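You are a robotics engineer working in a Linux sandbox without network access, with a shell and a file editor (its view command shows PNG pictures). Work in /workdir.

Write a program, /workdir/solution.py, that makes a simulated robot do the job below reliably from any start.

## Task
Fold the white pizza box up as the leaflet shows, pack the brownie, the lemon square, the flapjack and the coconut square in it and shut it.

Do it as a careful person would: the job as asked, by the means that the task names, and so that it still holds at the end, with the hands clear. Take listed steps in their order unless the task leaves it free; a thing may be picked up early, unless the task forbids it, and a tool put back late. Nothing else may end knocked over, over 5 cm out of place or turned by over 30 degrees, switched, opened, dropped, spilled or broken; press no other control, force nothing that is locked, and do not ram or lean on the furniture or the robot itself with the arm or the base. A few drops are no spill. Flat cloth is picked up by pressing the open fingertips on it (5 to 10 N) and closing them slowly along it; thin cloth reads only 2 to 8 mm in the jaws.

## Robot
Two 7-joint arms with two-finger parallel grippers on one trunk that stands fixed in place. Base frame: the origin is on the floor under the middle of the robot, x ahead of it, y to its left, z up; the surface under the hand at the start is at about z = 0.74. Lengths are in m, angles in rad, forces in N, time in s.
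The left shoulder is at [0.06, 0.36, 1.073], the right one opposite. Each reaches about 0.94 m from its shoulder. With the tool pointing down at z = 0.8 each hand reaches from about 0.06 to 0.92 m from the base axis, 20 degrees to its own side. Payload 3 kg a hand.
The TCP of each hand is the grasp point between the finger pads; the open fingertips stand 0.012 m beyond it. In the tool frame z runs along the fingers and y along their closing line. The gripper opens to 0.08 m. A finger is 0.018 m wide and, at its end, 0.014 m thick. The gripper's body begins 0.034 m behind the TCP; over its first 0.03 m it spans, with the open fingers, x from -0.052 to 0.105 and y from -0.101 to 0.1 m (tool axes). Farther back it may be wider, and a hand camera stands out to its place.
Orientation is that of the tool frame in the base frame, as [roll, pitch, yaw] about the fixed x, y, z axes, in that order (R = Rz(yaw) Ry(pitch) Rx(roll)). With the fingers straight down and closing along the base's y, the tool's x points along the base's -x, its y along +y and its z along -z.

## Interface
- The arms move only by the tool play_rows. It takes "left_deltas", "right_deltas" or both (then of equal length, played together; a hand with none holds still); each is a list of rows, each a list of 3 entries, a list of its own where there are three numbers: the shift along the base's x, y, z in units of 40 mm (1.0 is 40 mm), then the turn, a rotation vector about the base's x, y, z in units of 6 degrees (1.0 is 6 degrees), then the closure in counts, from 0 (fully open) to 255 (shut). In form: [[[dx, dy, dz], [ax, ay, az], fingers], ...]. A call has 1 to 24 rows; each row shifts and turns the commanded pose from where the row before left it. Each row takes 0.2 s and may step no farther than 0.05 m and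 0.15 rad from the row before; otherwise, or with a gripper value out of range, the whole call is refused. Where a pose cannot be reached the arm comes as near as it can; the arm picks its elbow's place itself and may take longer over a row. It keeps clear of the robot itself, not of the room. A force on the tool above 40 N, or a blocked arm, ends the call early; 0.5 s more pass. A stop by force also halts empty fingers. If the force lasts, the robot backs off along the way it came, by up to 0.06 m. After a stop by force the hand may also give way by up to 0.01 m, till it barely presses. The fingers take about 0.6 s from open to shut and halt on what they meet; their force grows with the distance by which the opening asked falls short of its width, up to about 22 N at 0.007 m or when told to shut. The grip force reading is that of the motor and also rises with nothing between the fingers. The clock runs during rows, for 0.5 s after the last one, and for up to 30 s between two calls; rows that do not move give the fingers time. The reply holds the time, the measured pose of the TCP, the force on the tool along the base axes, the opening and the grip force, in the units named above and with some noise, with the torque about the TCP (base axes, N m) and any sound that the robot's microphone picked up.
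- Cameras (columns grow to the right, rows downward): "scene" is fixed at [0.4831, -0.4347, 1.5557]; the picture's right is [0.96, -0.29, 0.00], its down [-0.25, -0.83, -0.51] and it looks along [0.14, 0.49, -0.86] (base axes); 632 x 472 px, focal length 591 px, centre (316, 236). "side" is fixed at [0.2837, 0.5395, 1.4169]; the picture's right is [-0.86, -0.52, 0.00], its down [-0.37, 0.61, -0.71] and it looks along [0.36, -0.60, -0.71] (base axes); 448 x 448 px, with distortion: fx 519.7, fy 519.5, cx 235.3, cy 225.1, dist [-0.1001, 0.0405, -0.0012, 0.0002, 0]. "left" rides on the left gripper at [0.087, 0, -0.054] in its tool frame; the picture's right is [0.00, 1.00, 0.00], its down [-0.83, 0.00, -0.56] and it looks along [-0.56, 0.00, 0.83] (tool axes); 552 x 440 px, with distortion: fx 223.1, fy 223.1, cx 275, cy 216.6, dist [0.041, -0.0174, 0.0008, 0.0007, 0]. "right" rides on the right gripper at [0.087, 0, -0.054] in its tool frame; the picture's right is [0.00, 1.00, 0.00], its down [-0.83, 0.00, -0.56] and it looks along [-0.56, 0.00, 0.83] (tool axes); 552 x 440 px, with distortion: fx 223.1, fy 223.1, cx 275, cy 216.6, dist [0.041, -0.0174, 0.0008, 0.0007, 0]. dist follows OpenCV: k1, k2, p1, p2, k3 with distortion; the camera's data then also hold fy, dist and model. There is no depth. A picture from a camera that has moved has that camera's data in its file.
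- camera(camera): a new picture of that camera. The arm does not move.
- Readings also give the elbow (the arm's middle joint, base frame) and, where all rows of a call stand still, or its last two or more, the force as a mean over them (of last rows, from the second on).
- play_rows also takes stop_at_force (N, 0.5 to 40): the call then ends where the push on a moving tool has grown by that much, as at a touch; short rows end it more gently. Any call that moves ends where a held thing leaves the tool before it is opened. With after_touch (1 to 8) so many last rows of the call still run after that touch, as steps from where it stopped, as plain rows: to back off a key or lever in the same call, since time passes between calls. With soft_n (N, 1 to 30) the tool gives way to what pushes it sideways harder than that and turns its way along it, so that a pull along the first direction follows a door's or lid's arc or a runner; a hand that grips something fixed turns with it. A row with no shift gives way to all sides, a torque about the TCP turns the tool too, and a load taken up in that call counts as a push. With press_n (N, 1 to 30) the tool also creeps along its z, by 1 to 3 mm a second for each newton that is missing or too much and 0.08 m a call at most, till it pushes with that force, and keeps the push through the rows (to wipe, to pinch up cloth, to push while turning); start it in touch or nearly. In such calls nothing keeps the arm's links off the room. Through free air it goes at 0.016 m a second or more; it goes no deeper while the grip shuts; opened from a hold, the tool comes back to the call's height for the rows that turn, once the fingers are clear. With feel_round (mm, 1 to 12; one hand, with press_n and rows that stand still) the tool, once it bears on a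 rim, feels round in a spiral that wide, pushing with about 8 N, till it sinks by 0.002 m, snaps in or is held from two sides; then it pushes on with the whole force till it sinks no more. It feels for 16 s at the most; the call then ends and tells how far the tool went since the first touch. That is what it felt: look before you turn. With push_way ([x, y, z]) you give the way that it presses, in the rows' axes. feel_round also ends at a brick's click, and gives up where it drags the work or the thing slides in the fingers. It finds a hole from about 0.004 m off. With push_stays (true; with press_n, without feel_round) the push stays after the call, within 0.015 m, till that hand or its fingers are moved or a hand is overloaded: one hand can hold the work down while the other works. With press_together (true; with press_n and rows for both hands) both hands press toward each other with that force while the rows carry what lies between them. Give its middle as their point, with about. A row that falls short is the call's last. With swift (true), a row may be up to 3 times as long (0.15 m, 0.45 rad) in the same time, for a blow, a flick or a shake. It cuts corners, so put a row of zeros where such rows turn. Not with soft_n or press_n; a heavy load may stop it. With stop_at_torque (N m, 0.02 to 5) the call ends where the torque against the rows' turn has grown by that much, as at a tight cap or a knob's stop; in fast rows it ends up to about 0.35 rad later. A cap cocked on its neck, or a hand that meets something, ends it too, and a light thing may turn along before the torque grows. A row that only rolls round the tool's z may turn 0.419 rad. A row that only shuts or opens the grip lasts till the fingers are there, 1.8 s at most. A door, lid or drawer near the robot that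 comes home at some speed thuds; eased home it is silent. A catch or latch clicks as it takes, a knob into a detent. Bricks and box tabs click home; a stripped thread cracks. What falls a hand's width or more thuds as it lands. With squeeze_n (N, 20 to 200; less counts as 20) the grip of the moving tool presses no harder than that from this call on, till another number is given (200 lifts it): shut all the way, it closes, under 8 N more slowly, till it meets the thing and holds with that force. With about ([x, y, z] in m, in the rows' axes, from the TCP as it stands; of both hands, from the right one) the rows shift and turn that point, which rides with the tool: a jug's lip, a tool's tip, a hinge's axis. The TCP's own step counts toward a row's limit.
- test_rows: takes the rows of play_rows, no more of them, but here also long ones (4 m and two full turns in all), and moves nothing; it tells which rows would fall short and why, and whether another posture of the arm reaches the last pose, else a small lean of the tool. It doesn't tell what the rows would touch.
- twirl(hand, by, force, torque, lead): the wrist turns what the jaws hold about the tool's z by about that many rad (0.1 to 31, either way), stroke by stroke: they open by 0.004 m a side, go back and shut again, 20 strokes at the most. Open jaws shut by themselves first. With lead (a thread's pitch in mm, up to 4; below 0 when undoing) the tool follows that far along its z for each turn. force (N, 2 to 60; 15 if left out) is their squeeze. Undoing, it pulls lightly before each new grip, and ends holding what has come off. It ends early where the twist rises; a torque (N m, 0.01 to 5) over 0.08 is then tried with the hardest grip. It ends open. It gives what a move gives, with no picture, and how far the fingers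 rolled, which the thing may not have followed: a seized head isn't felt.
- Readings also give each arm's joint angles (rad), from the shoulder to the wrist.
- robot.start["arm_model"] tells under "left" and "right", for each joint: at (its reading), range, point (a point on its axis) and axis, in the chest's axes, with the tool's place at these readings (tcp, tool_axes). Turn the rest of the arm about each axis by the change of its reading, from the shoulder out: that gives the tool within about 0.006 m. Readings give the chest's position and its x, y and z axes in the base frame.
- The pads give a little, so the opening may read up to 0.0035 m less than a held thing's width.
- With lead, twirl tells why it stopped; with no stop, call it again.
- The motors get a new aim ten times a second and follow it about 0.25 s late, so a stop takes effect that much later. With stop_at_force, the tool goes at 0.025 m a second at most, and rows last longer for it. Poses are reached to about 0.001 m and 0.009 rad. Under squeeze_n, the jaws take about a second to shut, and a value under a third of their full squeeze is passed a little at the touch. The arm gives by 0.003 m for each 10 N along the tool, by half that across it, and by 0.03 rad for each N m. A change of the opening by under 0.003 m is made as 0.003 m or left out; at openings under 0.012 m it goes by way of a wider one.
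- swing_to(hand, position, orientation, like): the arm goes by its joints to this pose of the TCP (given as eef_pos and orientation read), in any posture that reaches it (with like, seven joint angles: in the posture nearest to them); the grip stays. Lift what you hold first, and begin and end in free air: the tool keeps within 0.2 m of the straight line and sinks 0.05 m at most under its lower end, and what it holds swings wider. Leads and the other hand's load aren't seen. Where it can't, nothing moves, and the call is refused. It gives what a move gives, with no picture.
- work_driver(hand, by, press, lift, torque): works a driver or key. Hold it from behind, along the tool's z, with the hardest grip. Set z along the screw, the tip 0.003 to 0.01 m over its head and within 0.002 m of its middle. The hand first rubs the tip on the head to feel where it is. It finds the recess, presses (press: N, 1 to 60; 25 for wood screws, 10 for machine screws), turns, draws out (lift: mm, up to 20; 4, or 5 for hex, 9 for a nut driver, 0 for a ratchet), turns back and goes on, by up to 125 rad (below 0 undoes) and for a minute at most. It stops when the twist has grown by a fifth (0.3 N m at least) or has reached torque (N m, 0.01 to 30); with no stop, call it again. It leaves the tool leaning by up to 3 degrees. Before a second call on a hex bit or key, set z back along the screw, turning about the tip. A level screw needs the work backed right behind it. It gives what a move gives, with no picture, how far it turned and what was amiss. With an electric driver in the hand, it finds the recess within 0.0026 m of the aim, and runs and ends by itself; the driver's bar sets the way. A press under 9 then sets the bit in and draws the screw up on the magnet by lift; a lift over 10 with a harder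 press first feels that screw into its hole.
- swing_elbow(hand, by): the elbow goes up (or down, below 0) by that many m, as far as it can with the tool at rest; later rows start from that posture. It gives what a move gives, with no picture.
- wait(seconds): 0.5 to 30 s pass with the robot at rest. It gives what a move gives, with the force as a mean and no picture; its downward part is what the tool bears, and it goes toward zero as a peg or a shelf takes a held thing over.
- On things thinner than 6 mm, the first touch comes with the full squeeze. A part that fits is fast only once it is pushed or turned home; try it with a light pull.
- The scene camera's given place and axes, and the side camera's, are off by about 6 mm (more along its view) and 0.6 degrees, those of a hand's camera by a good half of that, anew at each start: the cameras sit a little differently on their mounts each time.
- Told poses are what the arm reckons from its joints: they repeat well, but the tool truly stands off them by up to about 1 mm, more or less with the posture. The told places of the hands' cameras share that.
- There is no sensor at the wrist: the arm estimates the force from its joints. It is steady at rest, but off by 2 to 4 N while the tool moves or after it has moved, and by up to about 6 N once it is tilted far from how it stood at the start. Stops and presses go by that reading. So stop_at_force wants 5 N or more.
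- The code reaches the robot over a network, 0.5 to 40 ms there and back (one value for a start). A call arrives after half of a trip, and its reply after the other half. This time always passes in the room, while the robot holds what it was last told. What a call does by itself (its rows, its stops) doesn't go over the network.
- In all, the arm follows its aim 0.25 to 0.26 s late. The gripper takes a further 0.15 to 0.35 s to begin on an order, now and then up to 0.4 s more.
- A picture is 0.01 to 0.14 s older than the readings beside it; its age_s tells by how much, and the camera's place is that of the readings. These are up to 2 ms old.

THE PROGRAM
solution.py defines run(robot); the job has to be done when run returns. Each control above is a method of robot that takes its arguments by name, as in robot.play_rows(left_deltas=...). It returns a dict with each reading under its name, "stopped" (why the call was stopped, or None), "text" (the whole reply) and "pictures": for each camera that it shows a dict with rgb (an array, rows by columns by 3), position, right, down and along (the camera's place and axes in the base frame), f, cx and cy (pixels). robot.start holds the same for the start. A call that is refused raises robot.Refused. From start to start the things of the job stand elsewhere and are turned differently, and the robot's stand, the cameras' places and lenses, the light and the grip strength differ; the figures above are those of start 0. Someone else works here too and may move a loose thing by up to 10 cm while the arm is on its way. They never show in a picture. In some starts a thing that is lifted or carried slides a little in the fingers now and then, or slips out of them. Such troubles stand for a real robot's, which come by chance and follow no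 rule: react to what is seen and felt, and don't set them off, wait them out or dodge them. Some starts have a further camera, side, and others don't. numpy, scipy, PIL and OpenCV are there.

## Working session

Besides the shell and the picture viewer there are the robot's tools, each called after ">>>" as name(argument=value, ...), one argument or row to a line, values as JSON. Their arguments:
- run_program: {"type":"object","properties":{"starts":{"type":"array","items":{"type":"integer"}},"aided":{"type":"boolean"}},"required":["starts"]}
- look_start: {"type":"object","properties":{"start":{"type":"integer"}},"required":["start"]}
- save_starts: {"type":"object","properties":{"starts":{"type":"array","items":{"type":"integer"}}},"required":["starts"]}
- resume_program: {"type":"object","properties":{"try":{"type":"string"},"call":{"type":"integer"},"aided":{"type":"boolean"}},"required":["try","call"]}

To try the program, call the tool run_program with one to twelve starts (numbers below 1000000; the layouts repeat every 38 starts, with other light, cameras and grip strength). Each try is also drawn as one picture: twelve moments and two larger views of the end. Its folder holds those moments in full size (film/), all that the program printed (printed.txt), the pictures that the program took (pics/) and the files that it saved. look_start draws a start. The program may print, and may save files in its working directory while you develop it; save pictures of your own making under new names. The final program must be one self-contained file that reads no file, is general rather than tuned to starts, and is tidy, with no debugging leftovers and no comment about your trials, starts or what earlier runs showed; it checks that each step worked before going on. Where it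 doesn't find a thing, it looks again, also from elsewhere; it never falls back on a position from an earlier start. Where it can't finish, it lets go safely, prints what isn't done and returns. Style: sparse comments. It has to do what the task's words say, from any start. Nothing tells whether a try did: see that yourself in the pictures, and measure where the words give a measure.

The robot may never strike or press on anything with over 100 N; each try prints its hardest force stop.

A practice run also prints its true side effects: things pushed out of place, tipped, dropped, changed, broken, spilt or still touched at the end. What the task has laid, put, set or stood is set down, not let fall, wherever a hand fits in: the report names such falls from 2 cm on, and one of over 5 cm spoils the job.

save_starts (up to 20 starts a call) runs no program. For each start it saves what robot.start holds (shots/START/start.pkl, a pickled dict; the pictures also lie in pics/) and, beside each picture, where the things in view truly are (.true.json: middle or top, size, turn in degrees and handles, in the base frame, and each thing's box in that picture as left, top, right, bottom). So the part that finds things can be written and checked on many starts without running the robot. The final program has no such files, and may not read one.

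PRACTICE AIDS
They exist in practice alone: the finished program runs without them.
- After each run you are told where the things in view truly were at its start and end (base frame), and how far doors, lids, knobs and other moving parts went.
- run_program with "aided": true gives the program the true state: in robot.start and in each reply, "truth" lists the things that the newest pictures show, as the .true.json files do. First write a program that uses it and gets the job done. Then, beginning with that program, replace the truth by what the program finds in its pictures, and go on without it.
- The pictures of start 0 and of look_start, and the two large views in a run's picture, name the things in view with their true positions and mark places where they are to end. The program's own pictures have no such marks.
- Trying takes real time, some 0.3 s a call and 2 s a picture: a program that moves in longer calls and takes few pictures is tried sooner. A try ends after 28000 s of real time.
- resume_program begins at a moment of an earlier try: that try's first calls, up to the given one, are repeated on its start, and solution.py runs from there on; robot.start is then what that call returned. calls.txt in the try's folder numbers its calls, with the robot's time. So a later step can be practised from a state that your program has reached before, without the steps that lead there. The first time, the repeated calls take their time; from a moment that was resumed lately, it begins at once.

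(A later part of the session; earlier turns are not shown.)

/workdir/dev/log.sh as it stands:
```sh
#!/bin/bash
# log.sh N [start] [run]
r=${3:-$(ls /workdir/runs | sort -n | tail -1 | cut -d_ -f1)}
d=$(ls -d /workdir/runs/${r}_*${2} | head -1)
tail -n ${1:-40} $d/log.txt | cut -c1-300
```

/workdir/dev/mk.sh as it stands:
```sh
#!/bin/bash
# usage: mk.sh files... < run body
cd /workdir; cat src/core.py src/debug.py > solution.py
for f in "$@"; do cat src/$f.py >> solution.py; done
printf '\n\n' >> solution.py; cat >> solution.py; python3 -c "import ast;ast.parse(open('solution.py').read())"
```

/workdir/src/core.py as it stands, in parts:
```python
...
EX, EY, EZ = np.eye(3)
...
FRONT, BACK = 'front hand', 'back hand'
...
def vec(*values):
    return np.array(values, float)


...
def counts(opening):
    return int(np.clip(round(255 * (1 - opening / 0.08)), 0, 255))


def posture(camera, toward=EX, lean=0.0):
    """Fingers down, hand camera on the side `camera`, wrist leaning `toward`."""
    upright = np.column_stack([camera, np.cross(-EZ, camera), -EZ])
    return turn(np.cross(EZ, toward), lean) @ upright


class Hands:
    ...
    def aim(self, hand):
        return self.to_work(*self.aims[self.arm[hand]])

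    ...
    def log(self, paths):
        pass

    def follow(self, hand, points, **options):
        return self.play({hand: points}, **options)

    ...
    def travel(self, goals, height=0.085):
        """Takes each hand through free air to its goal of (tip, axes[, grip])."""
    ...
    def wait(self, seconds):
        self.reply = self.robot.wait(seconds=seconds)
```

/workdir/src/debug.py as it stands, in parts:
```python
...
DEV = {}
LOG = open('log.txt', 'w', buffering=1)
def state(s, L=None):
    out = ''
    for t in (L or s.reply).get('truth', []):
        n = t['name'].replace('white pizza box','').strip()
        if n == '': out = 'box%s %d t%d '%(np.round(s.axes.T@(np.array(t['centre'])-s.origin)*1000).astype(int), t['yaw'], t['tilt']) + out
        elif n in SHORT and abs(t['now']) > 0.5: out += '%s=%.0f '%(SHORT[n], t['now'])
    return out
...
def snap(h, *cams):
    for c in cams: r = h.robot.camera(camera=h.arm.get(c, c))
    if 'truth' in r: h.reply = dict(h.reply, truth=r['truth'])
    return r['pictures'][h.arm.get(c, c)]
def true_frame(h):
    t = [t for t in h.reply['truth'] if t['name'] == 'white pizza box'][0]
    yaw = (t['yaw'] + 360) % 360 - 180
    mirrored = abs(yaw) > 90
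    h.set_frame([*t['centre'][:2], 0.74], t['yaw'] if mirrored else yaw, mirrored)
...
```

```bash
cd /workdir && dev/log.sh 30; python3 dev/last.py - 3 : - 552
```

```text
1 126s  F[ 0.  83.8 19.2] e[0.  0.4 2.2] F[-2.6  1.2  6.4] o9.2 (b z46.7 Fz27)    box[0 0 1] 177 t0 inner=114 front=90 top=66 fEN=90 bEF=101 bEN=95 sideF=92 sideN=92 
[]
2 127s  F[ 0.1 83.8 19.2] e[0.1 0.4 4.2] F[-4.7  2.2 10.7] o9.2 (b z46.7 Fz27)    box[0 0 1] 177 t0 inner=114 front=90 top=66 fEN=90 bEF=101 bEN=95 sideF=92 sideN=92 
[]
3 128s  F[ 0.3 83.8 18.7] e[0.3 0.4 5.7] F[-6.6  2.4 14.1] o9.2 (b z46.7 Fz26)    box[0 0 1] 177 t0 inner=114 front=90 top=66 fEN=90 bEF=101 bEN=95 sideF=92 sideN=92 
[]
4 128s  F[ 0.8 83.7 17.6] e[0.8 0.3 6.6] F[-4.2  0.9 14.2] o9.2 (b z46.7 Fz26)    box[0 0 1] 177 t0 inner=114 front=90 top=66 fEN=90 bEF=101 bEN=95 sideF=92 sideN=92 
[]
5 130s  F[ 1.  83.4 16.2] e[ 1.  -0.   7.2] F[-4.3  1.2 13.4] o9.2 (b z46.7 Fz26)    box[0 0 1] 177 t0 inner=114 front=90 top=66 fEN=90 bEF=101 bEN=95 sideF=92 sideN=92 
[]
6 130s  F[ 1.4 83.7 14.3] e[1.4 0.3 7.3] F[-4.1  1.4 14.4] o9.2 (b z46.7 Fz27)    box[0 0 1] 177 t0 front=90 inner=114 top=66 fEN=90 bEF=101 bEN=95 sideF=92 sideN=92 
[]
7 131s  F[ 1.8 83.5 12.7] e[1.8 0.1 7.7] F[-3.   1.1 15.2] o9.2 (b z46.7 Fz27)    box[0 0 1] 177 t0 front=90 inner=114 top=66 fEN=90 bEF=101 bEN=95 sideF=92 sideN=92 
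[]
9 133s  F[-0.7 81.8  7.9] e[-0.7 -1.6 -0.1] F[-1.3 -4.1 -0.8] o30.6 (b z46.7 Fz27)    box[0 0 1] 177 t0 front=89 inner=104 top=58 fEN=90 bEF=101 bEN=95 sideN=92 sideF=92 
10 135s  F[ -0.2  99.8 118.9] e[-0.1 -0.1 -0.6] F[ 0.7 -0.2 -1.1] o30.1 (b z46.3 Fz29)    box[0 0 1] 177 t0 bEF=103 bEN=96 inner=67 top=38 front=52 sideF=92 fEN=90 sideN=92 
12 136s  B[  -4.  -150.2  120.1] e[-0. -0.  0.] F[-1.7 -0.1 -0.7] o80.0 (f z118.8 Fz-0)    box[-1  1  1] 177 t0 inner=62 top=35 front=49 fEN=90 bEN=91 bEF=94 sideF=55 
13 137s  B[   0.7 -151.4  120.6] e[-0. -0.  0.] F[-0.5 -0.3  0.3] o80.0 (f z118.9 Fz-1)    box[-1  1  1] 177 t0 inner=62 top=35 front=49 fEN=90 bEF=94 bEN=91 sideF=55 
# 16 end box[-1  1  1] 177 t0 inner=62 top=35 front=49 fEF=90 fEN=90 bEF=94 bEN=91 
```

```bash
cd /workdir && dev/log.sh 24 t29 021 | cut -c1-220; python3 - <<'EOF'
import json,glob
for f in sorted(glob.glob('/workdir/shots/29/pics/*scene*.true.json')):
    for t in json.load(open(f)):
        if 'pizza' in t['name']: print(t)
EOF
```

```text
11 117s roll_front F[ 0.6 74.3 51.5] e[0.6 0.3 2.5] F[-2.3  3.6  5.1] o34.5 (b z46.6 Fz27)    box[ 0 -1  1] 177 t0 top=32 inner=53 front=91 bEF=101 fEF=91 fEN=93 bEN=94 sideF=92 sideN=92 
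12 118s roll_front F[ 0.8 72.2 37.5] e[ 0.8 -0.8  2.5] F[ 1.2 -1.3  3. ] o35.2 (b z46.6 Fz27)    box[ 0 -1  1] 177 t0 top=63 inner=53 front=91 fEF=91 fEN=93 bEF=101 bEN=94 sideF=92 sideN=92 
13 119s roll_front F[ 0.4 70.2 21.4] e[ 0.4 -1.8  2.4] F[-1.9 -2.2  3. ] o35.2 (b z46.7 Fz27)    box[ 0 -1  1] 177 t0 inner=71 front=90 top=66 fEF=91 fEN=91 bEF=101 bEN=94 sideF=92 sideN=92 
# 13 rolled box[ 0 -1  1] 177 t0 inner=71 front=90 top=66 fEF=91 fEN=91 bEF=101 bEN=94 sideF=92 sideN=92 
14 120s roll_front F[-0.2 74.4 18.8] e[-0.2 -0.8 -0.2] F[-0.  -2.9 -1.2] o25.8 (b z46.6 Fz27)    box[ 0 -1  1] 177 t0 inner=86 front=90 top=66 fEF=91 fEN=91 bEF=101 bEN=95 sideF=92 sideN=92 
15 121s roll_front F[ 0. 79. 19.] e[0. 0. 0.] F[-2.5 -2.7 -1.7] o16.8 (b z46.6 Fz27) stopped in row 3 (left hand): the held thing left the tool; the commanded pose is now the measured one   box[ 0 -1  1] 177 t0 inner=100
Traceback (most recent call last):
  File "solution.py", line 249, in run
    try: f(h)
         ~^^^
  File "solution.py", line 387, in run
    roll_front(h)
    ~~~~~~~~~~^^^
  File "solution.py", line 380, in roll_front
    hands.follow(FRONT, [(vec(0, 0.0882 - max(opening, 0.0096) / 2, 0.019), posture(-EX, EY, lean), counts(opening))] * 3)
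    ~~~~~~~~~~~~^^^^^^^^^^^^^^^^^^^^^^^^^^^^^^^^^^^^^^^^^^^^^^^^^^^^^^^^^^^^^^^^^^^^^^^^^^^^^^^^^^^^^^^^^^^^^^^^^^^^^^^^^^
  File "solution.py", line 157, in follow
    return self.play({hand: points}, **options)
           ~~~~~~~~~^^^^^^^^^^^^^^^^^^^^^^^^^^^
  File "solution.py", line 131, in play
    raise Trouble(stopped)
<run_path>.Trouble: stopped in row 3 (left hand): the held thing left the tool; the commanded pose is now the measured one

# 15 end box[ 0 -1  1] 177 t0 inner=100 front=90 top=66 fEF=91 fEN=91 bEF=101 bEN=95 sideF=92 sideN=92 Traceback (most recent call last):
  File "<stdin>", line 4, in <module>
TypeError: string indices must be integers, not 'str'
```

```bash
cd /workdir && tail -14 runs/022_start29/calls.txt | cut -c1-150; dev/mk.sh fold <<'EOF'
@guarded
def run(h):
    true_frame(h)
    def say(): print([l for l in h.reply['text'].split('\n') if not re.match('left|right|chest|t:|truth',l)], [k for k in h.reply if not re.match('left|right|chest|t$|truth|text|pictures|stopped',k)], file=LOG)
    for i in range(8):
        h.follow(BACK, [(h.aim(BACK)[0]+0.0015*EZ,)]*2); say()
    for z in (0.012,0.008,0.005,0.003,0.0,-0.003):
        h.follow(FRONT, [(vec(0, 0.0822, z), posture(-EX, EY, 1), counts(.012))] * 2); say()
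    h.follow(FRONT, [(vec(0, 0.0834, -0.003), posture(-EX, EY, 1), counts(.008))] * 4); say()
    snap(h,FRONT)
    h.follow(FRONT, [(vec(0, 0.0834, 0.008), posture(-EX, EY, 1), counts(.03))] * 4)
    h.travel({FRONT:(vec(0,.1,.12),posture(-EX,EY,10))}, height=.1)
    snap(h,FRONT)
    h.travel({BACK:(vec(0,-.15,.12),posture(-EY))}, height=.1)
    snap(h,FRONT,BACK,'scene')
EOF
```

```text
92 120.2 s play_rows
93 121.0 s play_rows
94 122.3 s play_rows
95 123.5 s play_rows
96 124.8 s play_rows
97 124.8 s camera
98 126.2 s play_rows
99 127.4 s play_rows
100 127.4 s camera
101 128.8 s play_rows
102 129.5 s play_rows
103 129.5 s camera
104 129.5 s camera
105 129.6 s camera
```

>>> resume_program(
  try="022_start29",
  call=94,
  aided=true,
)

```text
start 29: the program ran to its end; ended at 143 s after 24 calls; force stops 0; side effects: none; picture: runs/024_start29/film.png
truly, at the start (base frame, m): white pizza box middle [0.607, 0.027, 0.741], turned 179.0 degrees; brownie middle [0.798, 0.124, 0.759], turned -93.0 degrees; white pizza box inside top [0.607, 0.026, 0.743], turned 179.0 degrees; lemon square middle [0.795, 0.042, 0.759], turned -90.0 degrees; flapjack middle [0.793, -0.04, 0.759], turned -95.0 degrees; coconut square middle [0.79, -0.121, 0.759], turned -91.0 degrees; white pizza box lid middle [0.602, -0.189, 0.741], turned to 0.0 degrees (shut 90.0, open 0.0); blue lolly stick middle [0.563, 0.377, 0.797], turned -90.0 degrees; white pizza box lid flap middle [0.6, -0.29, 0.741], turned to 0.0 degrees (shut 90.0, open 0.0); purple lolly stick middle [0.638, 0.377, 0.797], turned -90.0 degrees; white pizza box left lid wing middle [0.698, -0.194, 0.741], turned to 0.0 degrees (shut 90.0, open 0.0); white pizza box right lid wing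 middle [0.506, -0.19, 0.741], turned to 0.0 degrees (shut 90.0, open 0.0); green lolly stick middle [0.713, 0.377, 0.797], turned -90.0 degrees; white pizza box back wall middle [0.604, -0.083, 0.741], turned to -0.0 degrees (shut 90.0, open 0.0); orange lolly stick middle [0.563, 0.453, 0.797], turned -90.0 degrees; yellow lolly stick middle [0.638, 0.453, 0.797], turned -90.0 degrees
truly, at the end (base frame, m): white pizza box middle [0.609, 0.028, 0.741], turned 177.0 degrees; brownie middle [0.798, 0.124, 0.759], turned -93.0 degrees; white pizza box inside top [0.609, 0.026, 0.743], turned 177.0 degrees; lemon square middle [0.795, 0.042, 0.759], turned -90.0 degrees; flapjack middle [0.793, -0.04, 0.759], turned -95.0 degrees; coconut square middle [0.79, -0.121, 0.759], turned -91.0 degrees; white pizza box inner wall middle [0.614, 0.127, 0.798], turned to 61.2 degrees (shut 90.0, open 0.0); white pizza box wall top middle [0.615, 0.146, 0.781], turned to 36.2 degrees (shut 90.0, open 0.0); white pizza box front wall middle [0.614, 0.13, 0.76], turned to 48.8 degrees (shut 90.0, open 0.0); white pizza box left front ear middle [0.684, 0.108, 0.778], turned to 89.4 degrees (shut 90.0, open 0.0); white pizza box right front ear middle [0.542, 0.115, 0.778], turned to 90.1 degrees (shut 90.0, open 0.0); white pizza box back wall middle [0.603, -0.083, 0.741], turned to 0.0 degrees (shut 90.0, open 0.0); white pizza box left back ear middle [0.677, -0.057, 0.776], turned to 93.7 degrees (shut 90.0, open 0.0); white pizza box right back ear middle [0.531, -0.051, 0.777], turned to 90.8 degrees (shut 90.0, open 0.0); white pizza box lid middle [0.598, -0.188, 0.741], turned to -0.0 degrees (shut 90.0, open 0.0); white pizza box left lid wing middle [0.693, -0.196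, 0.742], turned to 0.3 degrees (shut 90.0, open 0.0)
truly, parts that move: white pizza box lid turns from 90 (shut) to 0 (open) degrees: 0 at the start, -0.5 to 0 on the way, -0 at the end; white pizza box lid flap turns from 90 (shut) to 0 (open) degrees: 0 at the start, 0 to 0 on the way, 0 at the end; white pizza box left lid wing turns from 90 (shut) to 0 (open) degrees: 0 at the start, 0 to 0.3 on the way, 0.3 at the end; white pizza box right lid wing turns from 90 (shut) to 0 (open) degrees: 0 at the start, 0 to 0.3 on the way, 0.3 at the end; white pizza box back wall turns from 90 (shut) to 0 (open) degrees: -0 at the start, -0 to 0.5 on the way, 0 at the end; white pizza box inner wall turns from 90 (shut) to 0 (open) degrees: 100.2 at the start, 61.2 to 112.9 on the way, 61.2 at the end; white pizza box front wall turns from 90 (shut) to 0 (open) degrees: 90.3 at the start, 48.8 to 90.3 on the way, 48.8 at the end; white pizza box wall top turns from 90 (shut) to 0 (open) degrees: 66.2 at the start, 36.2 to 69.9 on the way, 36.2 at the end
```

```bash
cd /workdir && dev/log.sh 50 | grep -v '^\[\] \[\]'; python3 dev/last.py - 3 : - 552
```

```text
1 123s  B[  5.2 -81.   46.8] e[ 0.2  0.3 13.6] F[ 1.5  1.3 24.6] o79.6 (f z19.2 Fz-1)    box[0 0 1] 177 t0 inner=107 front=89 top=66 fEN=90 bEF=102 bEN=95 sideF=92 sideN=92 
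2 124s  B[  5.2 -81.   46.8] e[ 0.2  0.3 12.1] F[ 0.9  2.  23.5] o79.6 (f z19.2 Fz-1)    box[0 0 1] 177 t0 inner=107 front=89 top=66 fEN=90 bEF=102 bEN=95 sideF=92 sideN=92 
3 125s  B[  5.1 -81.1  46.9] e[ 0.1  0.2 10.7] F[ 2.5  3.1 19.3] o79.6 (f z19.2 Fz-1)    box[0 0 1] 177 t0 inner=107 front=89 top=66 fEN=90 bEF=102 bEN=95 sideF=92 sideN=92 
4 126s  B[  4.9 -81.2  47. ] e[-0.1  0.1  9.3] F[ 3.3  3.8 17.1] o79.6 (f z19.2 Fz-1)    box[0 0 1] 177 t0 inner=107 front=89 top=66 fEN=90 bEF=102 bEN=95 sideF=92 sideN=92 
5 127s  B[  4.5 -81.7  47.1] e[-0.5 -0.3  7.9] F[ 4.6  3.9 13.2] o79.6 (f z19.3 Fz-1)    box[0 0 1] 177 t0 inner=107 front=90 top=66 fEN=90 bEF=102 bEN=94 sideF=92 sideN=92 
6 128s  B[  4.2 -81.9  47.9] e[0. 0. 0.] F[-1.3  1.5  2.8] o80.0 (f z19.3 Fz-1) stopped in row 1 (left hand): the held thing left the tool; the commanded pose is now the measured one   box[0 0 1] 177 t0 inner=108 front=90 top=65 fEN=90 bEF=101 bEN=94 sideF=91 sideN=91 
7 129s  B[  5.  -79.5  47.1] e[-0.1  1.8  6.4] F[-7.  -0.4 17.2] o79.6 (f z19.3 Fz-2)    box[0 0 1] 177 t0 inner=108 front=90 top=65 fEN=90 bEF=105 bEN=97 sideF=91 sideN=92 
8 130s  B[  5.1 -79.4  47.2] e[0.  1.9 5. ] F[-5.8 -0.6 13.9] o79.6 (f z19.3 Fz-2)    box[0 0 1] 177 t0 inner=108 front=90 top=65 fEN=90 bEF=105 bEN=97 sideF=91 sideN=92 
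9 130s  B[  5.1 -79.4  47.2] e[0.  1.9 3.5] F[-2.5  1.4 10.9] o79.6 (f z19.3 Fz-1)    box[0 0 1] 177 t0 inner=108 front=90 top=64 fEN=90 bEF=105 bEN=97 sideF=91 sideN=92 
10 132s  F[ 0.8 82.1 13.9] e[ 0.8 -0.1  1.9] F[-1.5  0.7  2.3] o12.6 (b z47.2 Fz11)    box[0 0 1] 177 t0 inner=111 front=90 top=63 fEN=90 bEF=105 bEN=97 sideF=91 sideN=92 
11 132s  F[ 0.7 81.9  9.8] e[ 0.7 -0.3  1.8] F[0.1 0.3 3.5] o12.9 (b z47.2 Fz11)    box[0 0 1] 177 t0 front=90 inner=112 top=63 fEN=90 bEF=105 bEN=97 sideF=91 sideN=92 
12 133s  F[ 0.8 82.   7.7] e[ 0.8 -0.2  2.7] F[-1.1  1.1  5.3] o12.6 (b z47.2 Fz10)    box[0 0 1] 177 t0 front=90 inner=113 top=62 fEN=90 bEF=105 bEN=97 sideF=91 sideN=92 
13 134s  F[ 0.9 82.   7.6] e[ 0.9 -0.2  4.6] F[-1.3  1.8  8.5] o12.6 (b z47.2 Fz10)    box[0 0 1] 177 t0 front=90 inner=112 top=63 fEN=90 bEF=105 bEN=97 sideF=91 sideN=92 
14 135s  F[ 1.1 81.7  6.7] e[ 1.1 -0.5  6.7] F[-3.2  2.8 12.4] o13.1 (b z47.2 Fz10)    box[0 0 1] 177 t0 front=90 inner=106 top=70 fEN=90 bEF=105 bEN=97 sideF=91 sideN=92 
15 136s  F[ 1.2 81.7  6.6] e[ 1.2 -0.5  9.6] F[-6.3  4.4 18.5] o13.1 (b z47.2 Fz10)    box[0 0 1] 177 t0 front=90 inner=105 top=70 fEN=90 bEF=105 bEN=97 sideF=91 sideN=92 
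16 138s  F[ 1.4 82.6  6.4] e[ 1.4 -0.8  9.4] F[-6.3  3.3 18.7] o11.3 (b z47.2 Fz10)    box[0 0 1] 177 t0 front=90 inner=107 top=70 fEN=90 bEF=105 bEN=97 sideF=91 sideN=92 
18 139s  F[-0.3 81.9  7.8] e[-0.3 -1.5 -0.2] F[-0.4 -3.9 -0.9] o30.8 (b z47.2 Fz11)    box[-1  0  1] 177 t0 front=89 inner=102 top=62 fEN=90 bEF=104 bEN=97 sideF=91 sideN=92 
19 142s  F[ -0.1  99.2 119.7] e[-0.1 -0.4 -0.2] F[-0.5 -0.7 -0.4] o30.1 (b z47.3 Fz10)    box[0 2 1] 177 t0 bEF=100 bEN=93 inner=66 top=39 front=52 sideF=90 fEN=90 sideN=92 
21 143s  B[   0.3 -149.3  119.1] e[ 0.2  0.3 -0.4] F[-1.2  0.8 -1.6] o80.0 (f z119.6 Fz1)    box[-1  2  1] 177 t0 inner=61 top=36 front=49 fEN=90 bEF=94 bEN=91 
# 24 end box[-1  2  1] 177 t0 inner=61 top=36 front=49 fEF=89 fEN=90 bEF=94 bEN=91 
```

```bash
cd /workdir && python3 - <<'EOF'
import json,glob
seen={}
for f in sorted(glob.glob('/workdir/shots/*/pics/*.true.json')):
    d=json.load(open(f))
    L=d['things'] if isinstance(d,dict) and 'things' in d else d
    for t in (L if isinstance(L,list) else []):
        if 'pizza' in t['name']: seen.setdefault(t['name'],t)
print(type(d), list(d)[:5])
for k,v in seen.items(): print(v)
EOF
```

```text
<class 'dict'> ['time_s', 'things']
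{'name': 'white pizza box', 'centre': [0.602, 0.075, 0.741], 'size': [0.163, 0.173, 0.003], 'yaw': 169.0, 'tilt': 0, 'foot_top_z': [0.74, 0.743], 'box': [46, 37, 188, 175]}
{'name': 'white pizza box inside', 'top': [0.602, 0.073, 0.743], 'size': [0.136, 0.136], 'yaw': 169.0}
{'name': 'white pizza box lid flap', 'centre': [0.542, -0.236, 0.741], 'handles': [[0.539, -0.249, 0.741]], 'moves': 'turns', 'axis': [-0.98, 0.19, 0.0], 'pivot': [0.545, -0.217, 0.741], 'now': 0.0, 'shut_open': [90.0, 0.0]}
{'name': 'white pizza box lid', 'centre': [0.561, -0.137, 0.741], 'moves': 'turns', 'axis': [-0.98, 0.19, 0.0], 'pivot': [0.576, -0.057, 0.741], 'now': 0.0, 'shut_open': [90.0, 0.0], 'box': [-12, 29, 51, 149]}
{'name': 'white pizza box right lid wing', 'centre': [0.466, -0.122, 0.741], 'handles': [[0.451, -0.13, 0.741]], 'moves': 'turns', 'axis': [0.19, 0.98, 0.0], 'pivot': [0.485, -0.123, 0.741], 'now': 0.0, 'shut_open': [90.0, 0.0], 'box': [-7, 15, 9, 36]}
{'name': 'white pizza box right back ear', 'centre': [0.55, -0.114, 0.741], 'handles': [[0.557, -0.134, 0.741]], 'moves': 'turns', 'axis': [-0.99, -0.1, 0.0], 'pivot': [0.547, -0.087, 0.741], 'now': 0.0, 'shut_open': [90.0, 0.0], 'box': [81, 92, 126, 126]}
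{'name': 'white pizza box inner wall', 'centre': [0.628, 0.17, 0.741], 'handles': [[0.626, 0.186, 0.741]], 'moves': 'turns', 'axis': [0.99, 0.1, 0.0], 'pivot': [0.63, 0.147, 0.741], 'now': 0.0, 'shut_open': [90.0, 0.0], 'box': [266, 111, 301, 199]}
{'name': 'white pizza box back wall', 'centre': [0.632, -0.041, 0.741], 'moves': 'turns', 'axis': [-0.99, -0.13, 0.0], 'pivot': [0.629, -0.017, 0.741], 'now': -0.0, 'shut_open': [90.0, 0.0], 'box': [13, 104, 103, 202]}
{'name': 'white pizza box left lid wing', 'centre': [0.504, 0.192, 0.744], 'handles': [[0.491, 0.203, 0.745]], 'moves': 'turns', 'axis': [-0.04, 1.0, 0.03], 'pivot': [0.523, 0.19, 0.744], 'now': -0.0, 'shut_open': [90.0, 0.0], 'box': [145, 49, 266, 95]}
{'name': 'white pizza box right front ear', 'centre': [0.577, 0.167, 0.741], 'handles': [[0.583, 0.189, 0.741]], 'moves': 'turns', 'axis': [0.99, -0.11, 0.0], 'pivot': [0.573, 0.138, 0.741], 'now': -0.0, 'shut_open': [90.0, 0.0], 'box': [245, 192, 286, 221]}
{'name': 'white pizza box right side', 'centre': [0.565, 0.055, 0.741], 'moves': 'turns', 'axis': [0.11, 0.99, 0.0], 'pivot': [0.589, 0.053, 0.741], 'now': 0.0, 'shut_open': [90.0, 0.0], 'box': [125, 179, 246, 219]}
{'name': 'white pizza box front wall', 'centre': [0.681, 0.154, 0.741], 'moves': 'turns', 'axis': [0.99, -0.11, 0.0], 'pivot': [0.679, 0.13, 0.741], 'now': -0.0, 'shut_open': [90.0, 0.0], 'box': [244, 217, 278, 288]}
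{'name': 'white pizza box wall top', 'centre': [0.684, 0.181, 0.741], 'moves': 'turns', 'axis': [0.99, -0.11, 0.0], 'pivot': [0.684, 0.178, 0.741], 'now': -0.0, 'shut_open': [90.0, 0.0], 'box': [268, 222, 281, 287]}
{'name': 'white pizza box left back ear', 'centre': [0.7, -0.149, 0.742], 'handles': [[0.686, -0.167, 0.742]], 'moves': 'turns', 'axis': [-0.98, 0.21, 0.0], 'pivot': [0.706, -0.123, 0.742], 'now': 0.0, 'shut_open': [90.0, 0.0], 'box': [-12, 177, 25, 204]}
{'name': 'white pizza box left side', 'centre': [0.734, -0.195, 0.742], 'moves': 'turns', 'axis': [-0.13, -0.99, 0.0], 'pivot': [0.71, -0.192, 0.742], 'now': -0.0, 'shut_open': [90.0, 0.0], 'box': [138, 258, 212, 278]}
{'name': 'white pizza box left front ear', 'centre': [0.688, 0.095, 0.741], 'handles': [[0.676, 0.116, 0.741]], 'moves': 'turns', 'axis': [0.99, 0.13, 0.0], 'pivot': [0.693, 0.066, 0.741], 'now': -0.0, 'shut_open': [90.0, 0.0], 'box': [196, 130, 237, 161]}
```

View /workdir/pics/v.png

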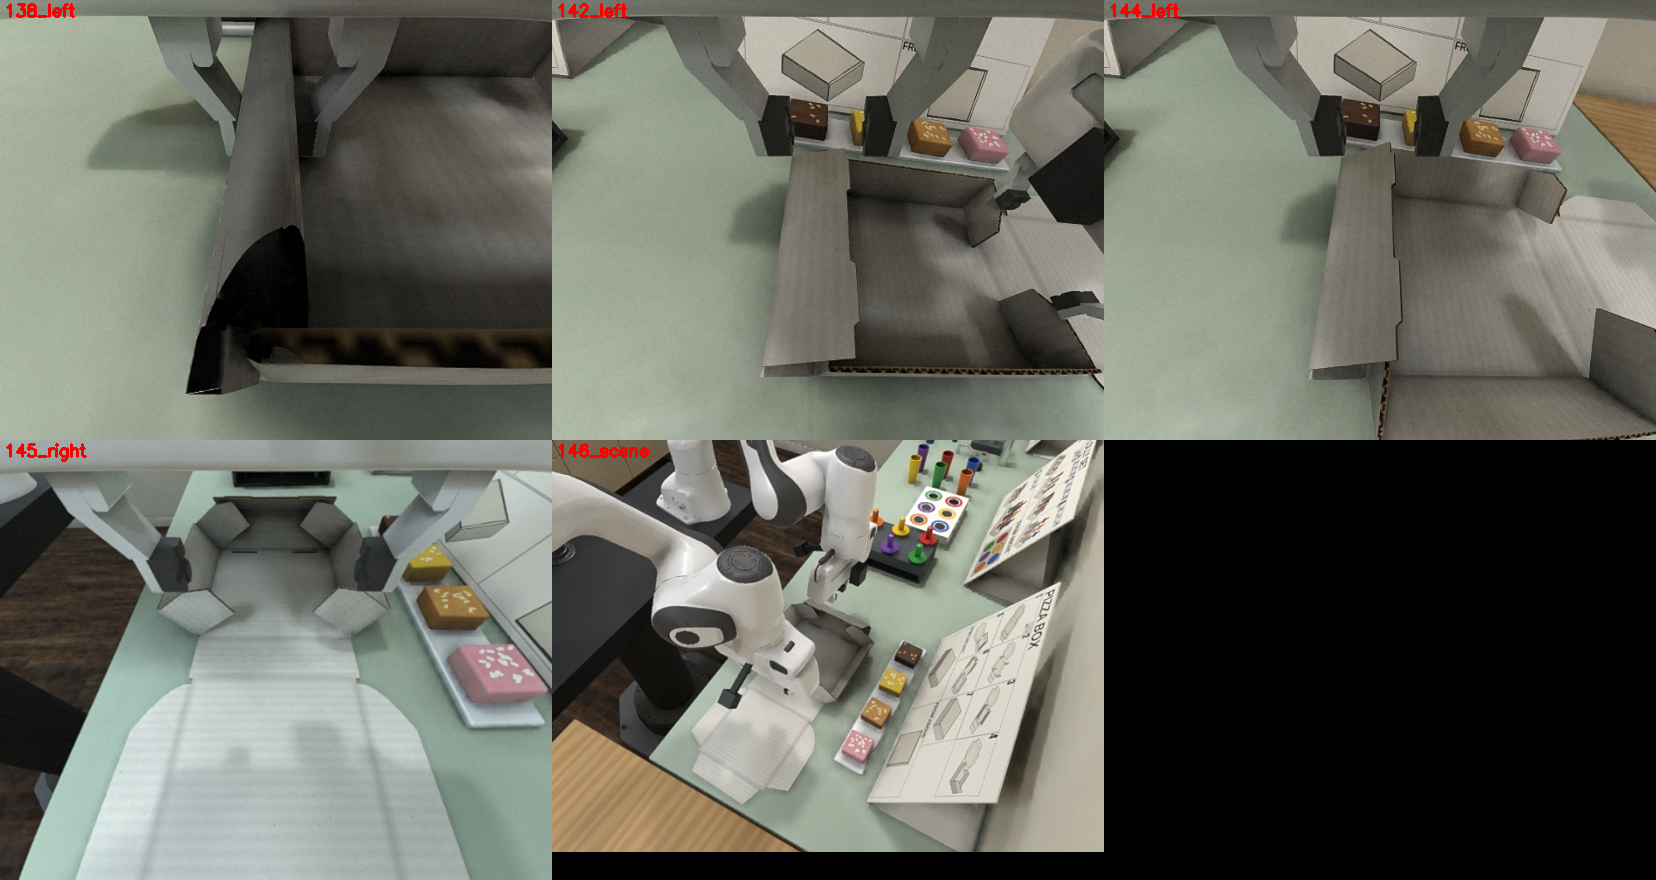

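```bash
cd /workdir && sed -i "s/out += '%s=%.0f '%(SHORT\[n\], t\['now'\])/out += ('%s=%.'+str(DEV.get('digits',0))+'f ')%(SHORT[n], t['now'])/" src/debug.py && dev/mk.sh fold <<'EOF'
@guarded
def run(h):
    true_frame(h); DEV['digits']=1
    def say(): print([l for l in h.reply['text'].split('\n') if not re.match('left|right|chest|t:|truth',l)], [k for k in h.reply if not re.match('left|right|chest|t$|truth|text|pictures|stopped',k)], file=LOG)
    h.follow(FRONT, [(vec(0, 0.0790, .019), posture(-EX, EY, 3), counts(.017))] * 3); say()
    for z in (0.040,0.044,0.047,0.049,0.052,0.06):
        h.follow(BACK, [(vec(*h.aim(BACK)[0][:2],z),)]*2); say()
    for z in (0.012,0.008,0.005,0.002,-0.002,-0.006):
        h.follow(FRONT, [(vec(0, 0.0795, z), posture(-EX, EY, 1), counts(.017))] * 2); say()
    h.follow(FRONT, [(vec(0, 0.0834, -0.006), posture(-EX, EY, 1), counts(.006))] * 5); say()
    snap(h,FRONT)
    h.follow(FRONT, [(vec(0, 0.0834, 0.008), posture(-EX, EY, 1), counts(.03))] * 4)
    h.travel({FRONT:(vec(0,.1,.12),posture(-EX,EY,10))}, height=.1)
    snap(h,FRONT,'scene')
EOF
```

```text
(no output)
```

>>> resume_program(
  try="022_start29",
  call=94,
  aided=true,
)

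```text
start 29: the program ran to its end; ended at 144 s after 20 calls; force stops 0; side effects: bake box front is still touched; bake box inner is still touched; picture: runs/025_start29/film.png
truly, at the start (base frame, m): white pizza box middle [0.607, 0.027, 0.741], turned 179.0 degrees; brownie middle [0.798, 0.124, 0.759], turned -93.0 degrees; white pizza box inside top [0.607, 0.026, 0.743], turned 179.0 degrees; lemon square middle [0.795, 0.042, 0.759], turned -90.0 degrees; flapjack middle [0.793, -0.04, 0.759], turned -95.0 degrees; coconut square middle [0.79, -0.121, 0.759], turned -91.0 degrees; white pizza box lid middle [0.602, -0.189, 0.741], turned to 0.0 degrees (shut 90.0, open 0.0); blue lolly stick middle [0.563, 0.377, 0.797], turned -90.0 degrees; white pizza box lid flap middle [0.6, -0.29, 0.741], turned to 0.0 degrees (shut 90.0, open 0.0); purple lolly stick middle [0.638, 0.377, 0.797], turned -90.0 degrees; white pizza box left lid wing middle [0.698, -0.194, 0.741], turned to 0.0 degrees (shut 90.0, open 0.0); white pizza box right lid wing middle [0.506, -0.19, 0.741], turned to 0.0 degrees (shut 90.0, open 0.0); green lolly stick middle [0.713, 0.377, 0.797], turned -90.0 degrees; white pizza box back wall middle [0.604, -0.083, 0.741], turned to -0.0 degrees (shut 90.0, open 0.0); orange lolly stick middle [0.563, 0.453, 0.797], turned -90.0 degrees; yellow lolly stick middle [0.638, 0.453, 0.797], turned -90.0 degrees
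truly, at the end (base frame, m): white pizza box middle [0.61, 0.058, 0.826], turned 177.0 degrees; brownie middle [0.798, 0.124, 0.759], turned -93.0 degrees; white pizza box inside top [0.61, 0.056, 0.827], turned 177.0 degrees; lemon square middle [0.795, 0.042, 0.759], turned -90.0 degrees; flapjack middle [0.793, -0.04, 0.759], turned -95.0 degrees; coconut square middle [0.79, -0.121, 0.759], turned -91.0 degrees; white pizza box front wall middle [0.614, 0.135, 0.874], turned to 88.3 degrees (shut 90.0, open 0.0); white pizza box inner wall middle [0.614, 0.116, 0.877], turned to 98.4 degrees (shut 90.0, open 0.0); white pizza box back wall middle [0.605, -0.048, 0.795], turned to 1.6 degrees (shut 90.0, open 0.0); white pizza box wall top middle [0.614, 0.125, 0.898], turned to 51.0 degrees (shut 90.0, open 0.0); white pizza box right front ear middle [0.56, 0.134, 0.875], turned to 89.4 degrees (shut 90.0, open 0.0); white pizza box left back ear middle [0.662, -0.03, 0.827], turned to 93.1 degrees (shut 90.0, open 0.0); white pizza box right back ear middle [0.55, -0.025, 0.827], turned to 90.8 degrees (shut 90.0, open 0.0); white pizza box lid middle [0.599, -0.15, 0.77], turned to 1.8 degrees (shut 90.0, open 0.0); white pizza box left side middle [0.693, 0.047, 0.848], turned to 86.2 degrees (shut 90.0, open 0.0); white pizza box right side middle [0.527, 0.056, 0.849], turned to 86.2 degrees (shut 90.0, open 0.0)
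truly, parts that move: white pizza box lid turns from 90 (shut) to 0 (open) degrees: 0 at the start, -1.6 to 1.9 on the way, 1.8 at the end; white pizza box lid flap turns from 90 (shut) to 0 (open) degrees: 0 at the start, 0 to 0 on the way, 0 at the end; white pizza box left lid wing turns from 90 (shut) to 0 (open) degrees: 0 at the start, 0 to 0 on the way, 0 at the end; white pizza box right lid wing turns from 90 (shut) to 0 (open) degrees: 0 at the start, 0 to 0 on the way, 0 at the end; white pizza box back wall turns from 90 (shut) to 0 (open) degrees: -0 at the start, -2.6 to 1.6 on the way, 1.6 at the end; white pizza box inner wall turns from 90 (shut) to 0 (open) degrees: 100.2 at the start, 96.5 to 110.5 on the way, 98.4 at the end; white pizza box front wall turns from 90 (shut) to 0 (open) degrees: 90.3 at the start, 88.3 to 90.3 on the way, 88.3 at the end; white pizza box wall top turns from 90 (shut) to 0 (open) degrees: 66.2 at the start, 51 to 73 on the way, 51 at the end
```

```bash
cd /workdir && dev/log.sh 50 | grep -v '^\[\] \[\]'; python3 dev/last.py - 3 : - 552
```

```text
1 125s  F[ 0.7 78.8 19.8] e[ 0.7 -0.2  0.8] F[-1.3 -0.4  0.5] o18.2 (b z46.7 Fz27)    box[0 0 1] 177 t0 inner=104.9 front=89.5 top=58.9 fEN=90.1 bEF=101.7 bEN=95.2 sideF=91.9 sideN=91.9 
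2 126s  B[  3.7 -82.1  48.7] e[0. 0. 0.] F[0.7 1.6 3.9] o80.0 (f z19.9 Fz-1) stopped in row 2 (left hand): the held thing left the tool; the commanded pose is now the measured one   box[-1  0  1] 177 t0 inner=106.8 front=88.9 top=58.0 fEN=89.5 bEF=100.6 bEN=94.2 sideF=89.1 sideN=88.9 
['stopped in row 2 (left hand): the held thing left the tool; the commanded pose is now the measured one'] []
3 127s  B[  4.2 -81.2  48.4] e[0.5 0.9 4.4] F[-1.4  1.  12.7] o79.4 (f z19.8 Fz-2)    box[-1  0  1] 177 t0 inner=107.1 front=88.9 top=58.1 fEN=89.6 bEF=101.9 bEN=95.1 sideF=89.4 sideN=89.8 
4 128s  B[  4.1 -81.6  48.6] e[0.4 0.4 1.6] F[0.4 2.7 7.9] o79.4 (f z19.8 Fz-1)    box[-1  0  1] 177 t0 inner=107.1 front=88.9 top=58.1 fEN=89.5 bEF=101.2 bEN=94.5 sideF=89.4 sideN=89.6 
5 129s  B[  4.  -82.1  49. ] e[0.3 0.  0. ] F[-0.6  2.2  4.9] o79.8 (f z19.8 Fz-1)    box[-1  0  1] 177 t0 inner=107.2 front=88.9 top=58.1 fEN=89.5 bEF=100.3 bEN=93.5 sideF=89.1 sideN=89.2 
6 130s  B[  3.6 -82.   50.6] e[-0.1  0.1 -1.4] F[0.8 1.2 0. ] o80.0 (f z19.8 Fz-0)    box[-1  1  1] 177 t0 inner=106.8 front=89.1 top=57.7 fEN=89.5 bEF=93.5 bEN=91.2 sideF=87.3 sideN=87.3 
7 131s  B[  3.7 -82.2  59. ] e[ 0.  -0.1 -1. ] F[-0.1  1.4 -1. ] o80.0 (f z19.8 Fz0)    box[-1  1  1] 177 t0 inner=106.7 front=89.1 top=57.7 fEN=89.5 bEF=93.5 bEN=91.2 sideF=87.3 sideN=87.3 
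8 132s  F[ 1.1 80.7 14.5] e[1.1 1.2 2.5] F[-0.3 -1.1  2.9] o17.7 (b z59.0 Fz-0)    box[0 1 1] 177 t0 inner=109.4 front=89.3 top=57.5 fEN=89.5 bEF=93.4 bEN=91.1 sideF=87.4 sideN=87.4 
9 133s  F[ 0.6 80.5 10.2] e[0.6 1.  2.2] F[-0.7  1.5  3.3] o17.9 (b z59.2 Fz-0)    box[0 1 1] 177 t0 front=89.4 inner=110.5 top=57.3 fEN=89.6 bEF=93.3 bEN=91.0 sideF=87.4 sideN=87.4 
10 134s  F[ 1.  80.4  7.9] e[1.  0.9 2.9] F[-0.4 -1.   4.8] o17.7 (b z59.2 Fz-0)    box[0 1 1] 177 t0 front=89.4 inner=110.5 top=57.7 fEN=89.6 bEF=93.3 bEN=91.0 sideF=87.6 sideN=87.6 
11 135s  F[ 1.2 80.4  7.7] e[1.2 0.9 5.7] F[-0.5  0.3  9. ] o17.9 (b z59.2 Fz-1)    box[0 1 1] 177 t0 front=89.4 inner=110.0 top=58.3 fEN=89.6 bEF=93.3 bEN=91.0 sideF=87.6 sideN=87.6 
12 136s  F[ 1.1 80.3  7.1] e[1.1 0.8 9.1] F[-4.   1.2 17.1] o18.4 (b z59.4 Fz-0)    box[0 1 2] 177 t0 front=89.1 inner=104.0 top=64.3 fEN=89.5 bEF=93.3 bEN=91.0 sideF=87.7 sideN=87.7 
13 137s  F[ 1.7 80.5  6.4] e[ 1.7  1.  12.4] F[-7.2  3.9 24.4] o18.4 (b z59.5 Fz-0)    box[0 1 2] 177 t0 inner=97.1 front=88.9 top=71.4 fEN=89.6 bEF=93.3 bEN=91.0 back=-0.7 sideF=88.0 sideN=88.0 
14 139s  F[ 2.7 82.3  6.1] e[ 2.7 -1.1 12.1] F[-5.5 -0.1 26.9] o16.1 (b z59.5 Fz-1)    box[1 1 6] 177 t3 front=89.1 inner=98.9 top=73.0 fEN=89.7 bEF=93.2 back=-2.6 bEN=90.9 sideF=88.2 sideN=88.2 lid=-1.6 
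16 142s  F[-0.2 84.7  8.4] e[-0.2  1.3  0.4] F[-0.8 -1.   1.3] o30.6 (b z59.1 Fz-1)    box[-2 11  1] 177 t0 inner=96.5 front=88.3 top=54.7 fEN=89.4 bEF=93.5 bEN=90.8 sideF=86.5 sideN=86.5 
17 143s  F[ -0.9 101.  119.6] e[ 0.  0. -0.] F[ 0.2 -1.9 -1.4] o30.6 (b z58.8 Fz-2)    box[-3 33 86] 177 t17 front=88.3 inner=98.4 back=1.6 top=51.0 fEN=89.4 bEF=93.3 bEN=90.9 lid=1.9 sideF=86.2 sideN=86.2 
18 144s  F[  0.3 100.  120. ] e[ 0.1  0.  -0. ] F[-0.   0.4 -0.8] o30.6 (b z58.7 Fz-2)    box[-2 32 86] 177 t17 front=88.3 inner=98.4 back=1.6 top=51.0 fEN=89.4 bEF=93.1 bEN=90.8 lid=1.8 sideF=86.2 sideN=86.2 
# 20 end box[-2 32 86] 177 t17 front=88.3 inner=98.4 back=1.6 top=51.0 fEN=89.4 bEF=93.1 bEN=90.8 lid=1.8 sideF=86.2 sideN=86.2 
```

```bash
cd /workdir && cat runs/021_start29/log.txt | head -16 | sed 's/box\[[^]]*\]//; s/bE[FN]=[0-9]* //g; s/fE[FN]=[0-9]* //g' | cut -c1-200
```

```text
2 104s roll_front F[ -0.3 167.2   8.9] e[-0.1  0.3 -0.2] F[-1.1 -1.9 -1.5] o49.9 (b z46.6 Fz28)     177 t0 sideF=92 sideN=92 
# 2 released  177 t0 sideF=92 sideN=92 
3 108s lift_edge/roll_front F[  0.5 133.6  51.9] e[0.5 3.2 3.1] F[-0.6  5.7  6.4] o50.8 (b z46.6 Fz27)     177 t0 inner=47 top=20 sideF=92 sideN=92 
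4 110s roll_front F[  0.5 169.8  63.3] e[ 0.5 -0.6 -0.5] F[-0.2 -1.  -1.4] o49.9 (b z46.5 Fz29)     177 t0 inner=18 top=5 sideF=92 sideN=92 
# 4 inner lifted  177 t0 inner=18 top=5 sideF=92 sideN=92 
5 112s roll_front F[  0.2 225.8   4.7] e[ 0.1 -0.1  0.1] F[ 0.6 -1.7 -1.1] o34.7 (b z46.6 Fz27)     177 t0 inner=18 top=5 sideF=92 sideN=92 
6 112s roll_front F[  0.2 208.4  16. ] e[0.2 0.  0.4] F[-1.   1.5 -1.1] o34.3 (b z46.6 Fz27)     177 t0 inner=24 top=9 front=2 sideF=92 sideN=92 
7 113s roll_front F[  0.3 179.6  46.7] e[0.3 0.6 0.8] F[-0.7  1.1 -3.1] o34.5 (b z46.6 Fz27)     177 t0 inner=37 top=17 front=18 sideF=92 sideN=92 
8 114s roll_front F[  0.5 149.1  61.8] e[ 0.5 -0.   1.2] F[-1.9  2.8  0.9] o34.3 (b z46.6 Fz27)     177 t0 inner=44 top=20 front=38 sideF=92 sideN=92 
9 115s roll_front F[  0.5 120.2  67.2] e[0.5 0.6 1.4] F[0.7 2.3 1.9] o34.5 (b z46.6 Fz27)     177 t0 inner=47 top=22 front=58 sideF=92 sideN=92 
10 116s roll_front F[ 0.3 90.6 61.8] e[ 0.3 -0.9  2. ] F[ 2.  -0.2  3.8] o35.0 (b z46.6 Fz27)     177 t0 top=22 inner=51 front=79 sideF=92 sideN=92 
11 117s roll_front F[ 0.6 74.3 51.5] e[0.6 0.3 2.5] F[-2.3  3.6  5.1] o34.5 (b z46.6 Fz27)     177 t0 top=32 inner=53 front=91 sideF=92 sideN=92 
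12 118s roll_front F[ 0.8 72.2 37.5] e[ 0.8 -0.8  2.5] F[ 1.2 -1.3  3. ] o35.2 (b z46.6 Fz27)     177 t0 top=63 inner=53 front=91 sideF=92 sideN=92 
13 119s roll_front F[ 0.4 70.2 21.4] e[ 0.4 -1.8  2.4] F[-1.9 -2.2  3. ] o35.2 (b z46.7 Fz27)     177 t0 inner=71 front=90 top=66 sideF=92 sideN=92 
# 13 rolled  177 t0 inner=71 front=90 top=66 sideF=92 sideN=92 
14 120s roll_front F[-0.2 74.4 18.8] e[-0.2 -0.8 -0.2] F[-0.  -2.9 -1.2] o25.8 (b z46.6 Fz27)     177 t0 inner=86 front=90 top=66 sideF=92 sideN=92 
```

View /workdir/pics/v.png

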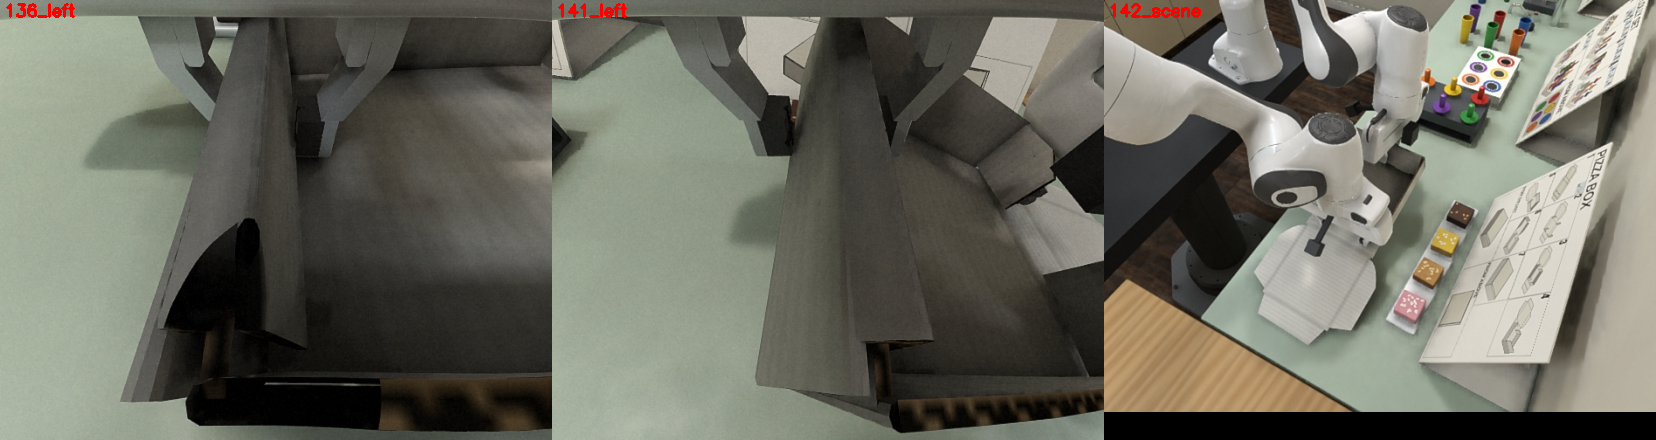

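```bash
cd /workdir && dev/mk.sh fold <<'EOF'
@guarded
def run(h):
    true_frame(h); DEV['digits']=1
    def say(): print([l for l in h.reply['text'].split('\n') if not re.match('left|right|chest|t:|truth',l)], [k for k in h.reply if not re.match('left|right|chest|t$|truth|text|pictures|stopped',k)], file=LOG)
    h.follow(BACK, [(vec(*h.aim(BACK)[0][:2],.06),)], step=.01); say()
    h.follow(FRONT, [(vec(0, 0.0832, .019), posture(-EX, EY, 0), counts(.0098))] * 5); say()
    for z in (0.012,0.007,0.004,0.001,-0.002,-0.005,-0.008,-0.011):
        h.follow(FRONT, [(vec(0, 0.0832, z), posture(-EX, EY, 0))] * 2); say()
    h.wait(2); h.log([FRONT]); say()
    h.follow(FRONT, [(vec(0, 0.0834, 0.009), posture(-EX, EY, 0), counts(.06))] * 4)
    h.travel({FRONT:(vec(0,.1,.12),posture(-EX,EY,10))}, height=.1)
    snap(h,FRONT,'scene')
EOF
```

```text
(no output)
```

>>> resume_program(
  try="022_start29",
  call=94,
  aided=true,
)

```text
start 29: the program ran to its end; ended at 141 s after 16 calls; force stops 0; side effects: none; picture: runs/026_start29/film.png
truly, at the start (base frame, m): white pizza box middle [0.607, 0.027, 0.741], turned 179.0 degrees; brownie middle [0.798, 0.124, 0.759], turned -93.0 degrees; white pizza box inside top [0.607, 0.026, 0.743], turned 179.0 degrees; lemon square middle [0.795, 0.042, 0.759], turned -90.0 degrees; flapjack middle [0.793, -0.04, 0.759], turned -95.0 degrees; coconut square middle [0.79, -0.121, 0.759], turned -91.0 degrees; white pizza box lid middle [0.602, -0.189, 0.741], turned to 0.0 degrees (shut 90.0, open 0.0); blue lolly stick middle [0.563, 0.377, 0.797], turned -90.0 degrees; white pizza box lid flap middle [0.6, -0.29, 0.741], turned to 0.0 degrees (shut 90.0, open 0.0); purple lolly stick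 middle [0.638, 0.377, 0.797], turned -90.0 degrees; white pizza box left lid wing middle [0.698, -0.194, 0.741], turned to 0.0 degrees (shut 90.0, open 0.0); white pizza box right lid wing middle [0.506, -0.19, 0.741], turned to 0.0 degrees (shut 90.0, open 0.0); green lolly stick middle [0.713, 0.377, 0.797], turned -90.0 degrees; white pizza box back wall middle [0.604, -0.083, 0.741], turned to -0.0 degrees (shut 90.0, open 0.0); orange lolly stick middle [0.563, 0.453, 0.797], turned -90.0 degrees; yellow lolly stick middle [0.638, 0.453, 0.797], turned -90.0 degrees
truly, at the end (base frame, m): white pizza box middle [0.607, 0.026, 0.742], turned 177.0 degrees; brownie middle [0.798, 0.124, 0.759], turned -93.0 degrees; white pizza box inside top [0.607, 0.025, 0.743], turned 177.0 degrees; lemon square middle [0.795, 0.042, 0.759], turned -90.0 degrees; flapjack middle [0.793, -0.04, 0.759], turned -95.0 degrees; coconut square middle [0.79, -0.121, 0.759], turned -91.0 degrees; white pizza box left back ear middle [0.657, -0.058, 0.766], turned to 93.0 degrees (shut 90.0, open 0.0); white pizza box right back ear middle [0.547, -0.053, 0.766], turned to 90.7 degrees (shut 90.0, open 0.0); white pizza box back wall middle [0.601, -0.084, 0.742], turned to -0.3 degrees (shut 90.0, open 0.0); white pizza box wall top middle [0.611, 0.11, 0.79], turned to 79.3 degrees (shut 90.0, open 0.0); white pizza box inner wall middle [0.611, 0.106, 0.767], turned to 99.7 degrees (shut 90.0, open 0.0); white pizza box front wall middle [0.612, 0.113, 0.766], turned to 89.5 degrees (shut 90.0, open 0.0); white pizza box left front ear middle [0.664, 0.107, 0.766], turned to 89.6 degrees (shut 90.0, open 0.0); white pizza box right front ear middle [0.559, 0.113, 0.766], turned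 to 89.6 degrees (shut 90.0, open 0.0); white pizza box left side middle [0.689, 0.022, 0.766], turned to 88.7 degrees (shut 90.0, open 0.0); white pizza box right side middle [0.525, 0.031, 0.766], turned to 88.7 degrees (shut 90.0, open 0.0)
truly, parts that move: white pizza box lid turns from 90 (shut) to 0 (open) degrees: 0 at the start, -0.5 to 0.2 on the way, 0.2 at the end; white pizza box lid flap turns from 90 (shut) to 0 (open) degrees: 0 at the start, 0 to 0 on the way, 0 at the end; white pizza box left lid wing turns from 90 (shut) to 0 (open) degrees: 0 at the start, 0 to 0 on the way, 0 at the end; white pizza box right lid wing turns from 90 (shut) to 0 (open) degrees: 0 at the start, 0 to 0 on the way, 0 at the end; white pizza box back wall turns from 90 (shut) to 0 (open) degrees: -0 at the start, -1 to 0.5 on the way, -0.3 at the end; white pizza box inner wall turns from 90 (shut) to 0 (open) degrees: 100.2 at the start, 99.5 to 117.5 on the way, 99.7 at the end; white pizza box front wall turns from 90 (shut) to 0 (open) degrees: 90.3 at the start, 89.5 to 90.4 on the way, 89.5 at the end; white pizza box wall top turns from 90 (shut) to 0 (open) degrees: 66.2 at the start, 62 to 81 on the way, 79.3 at the end
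```

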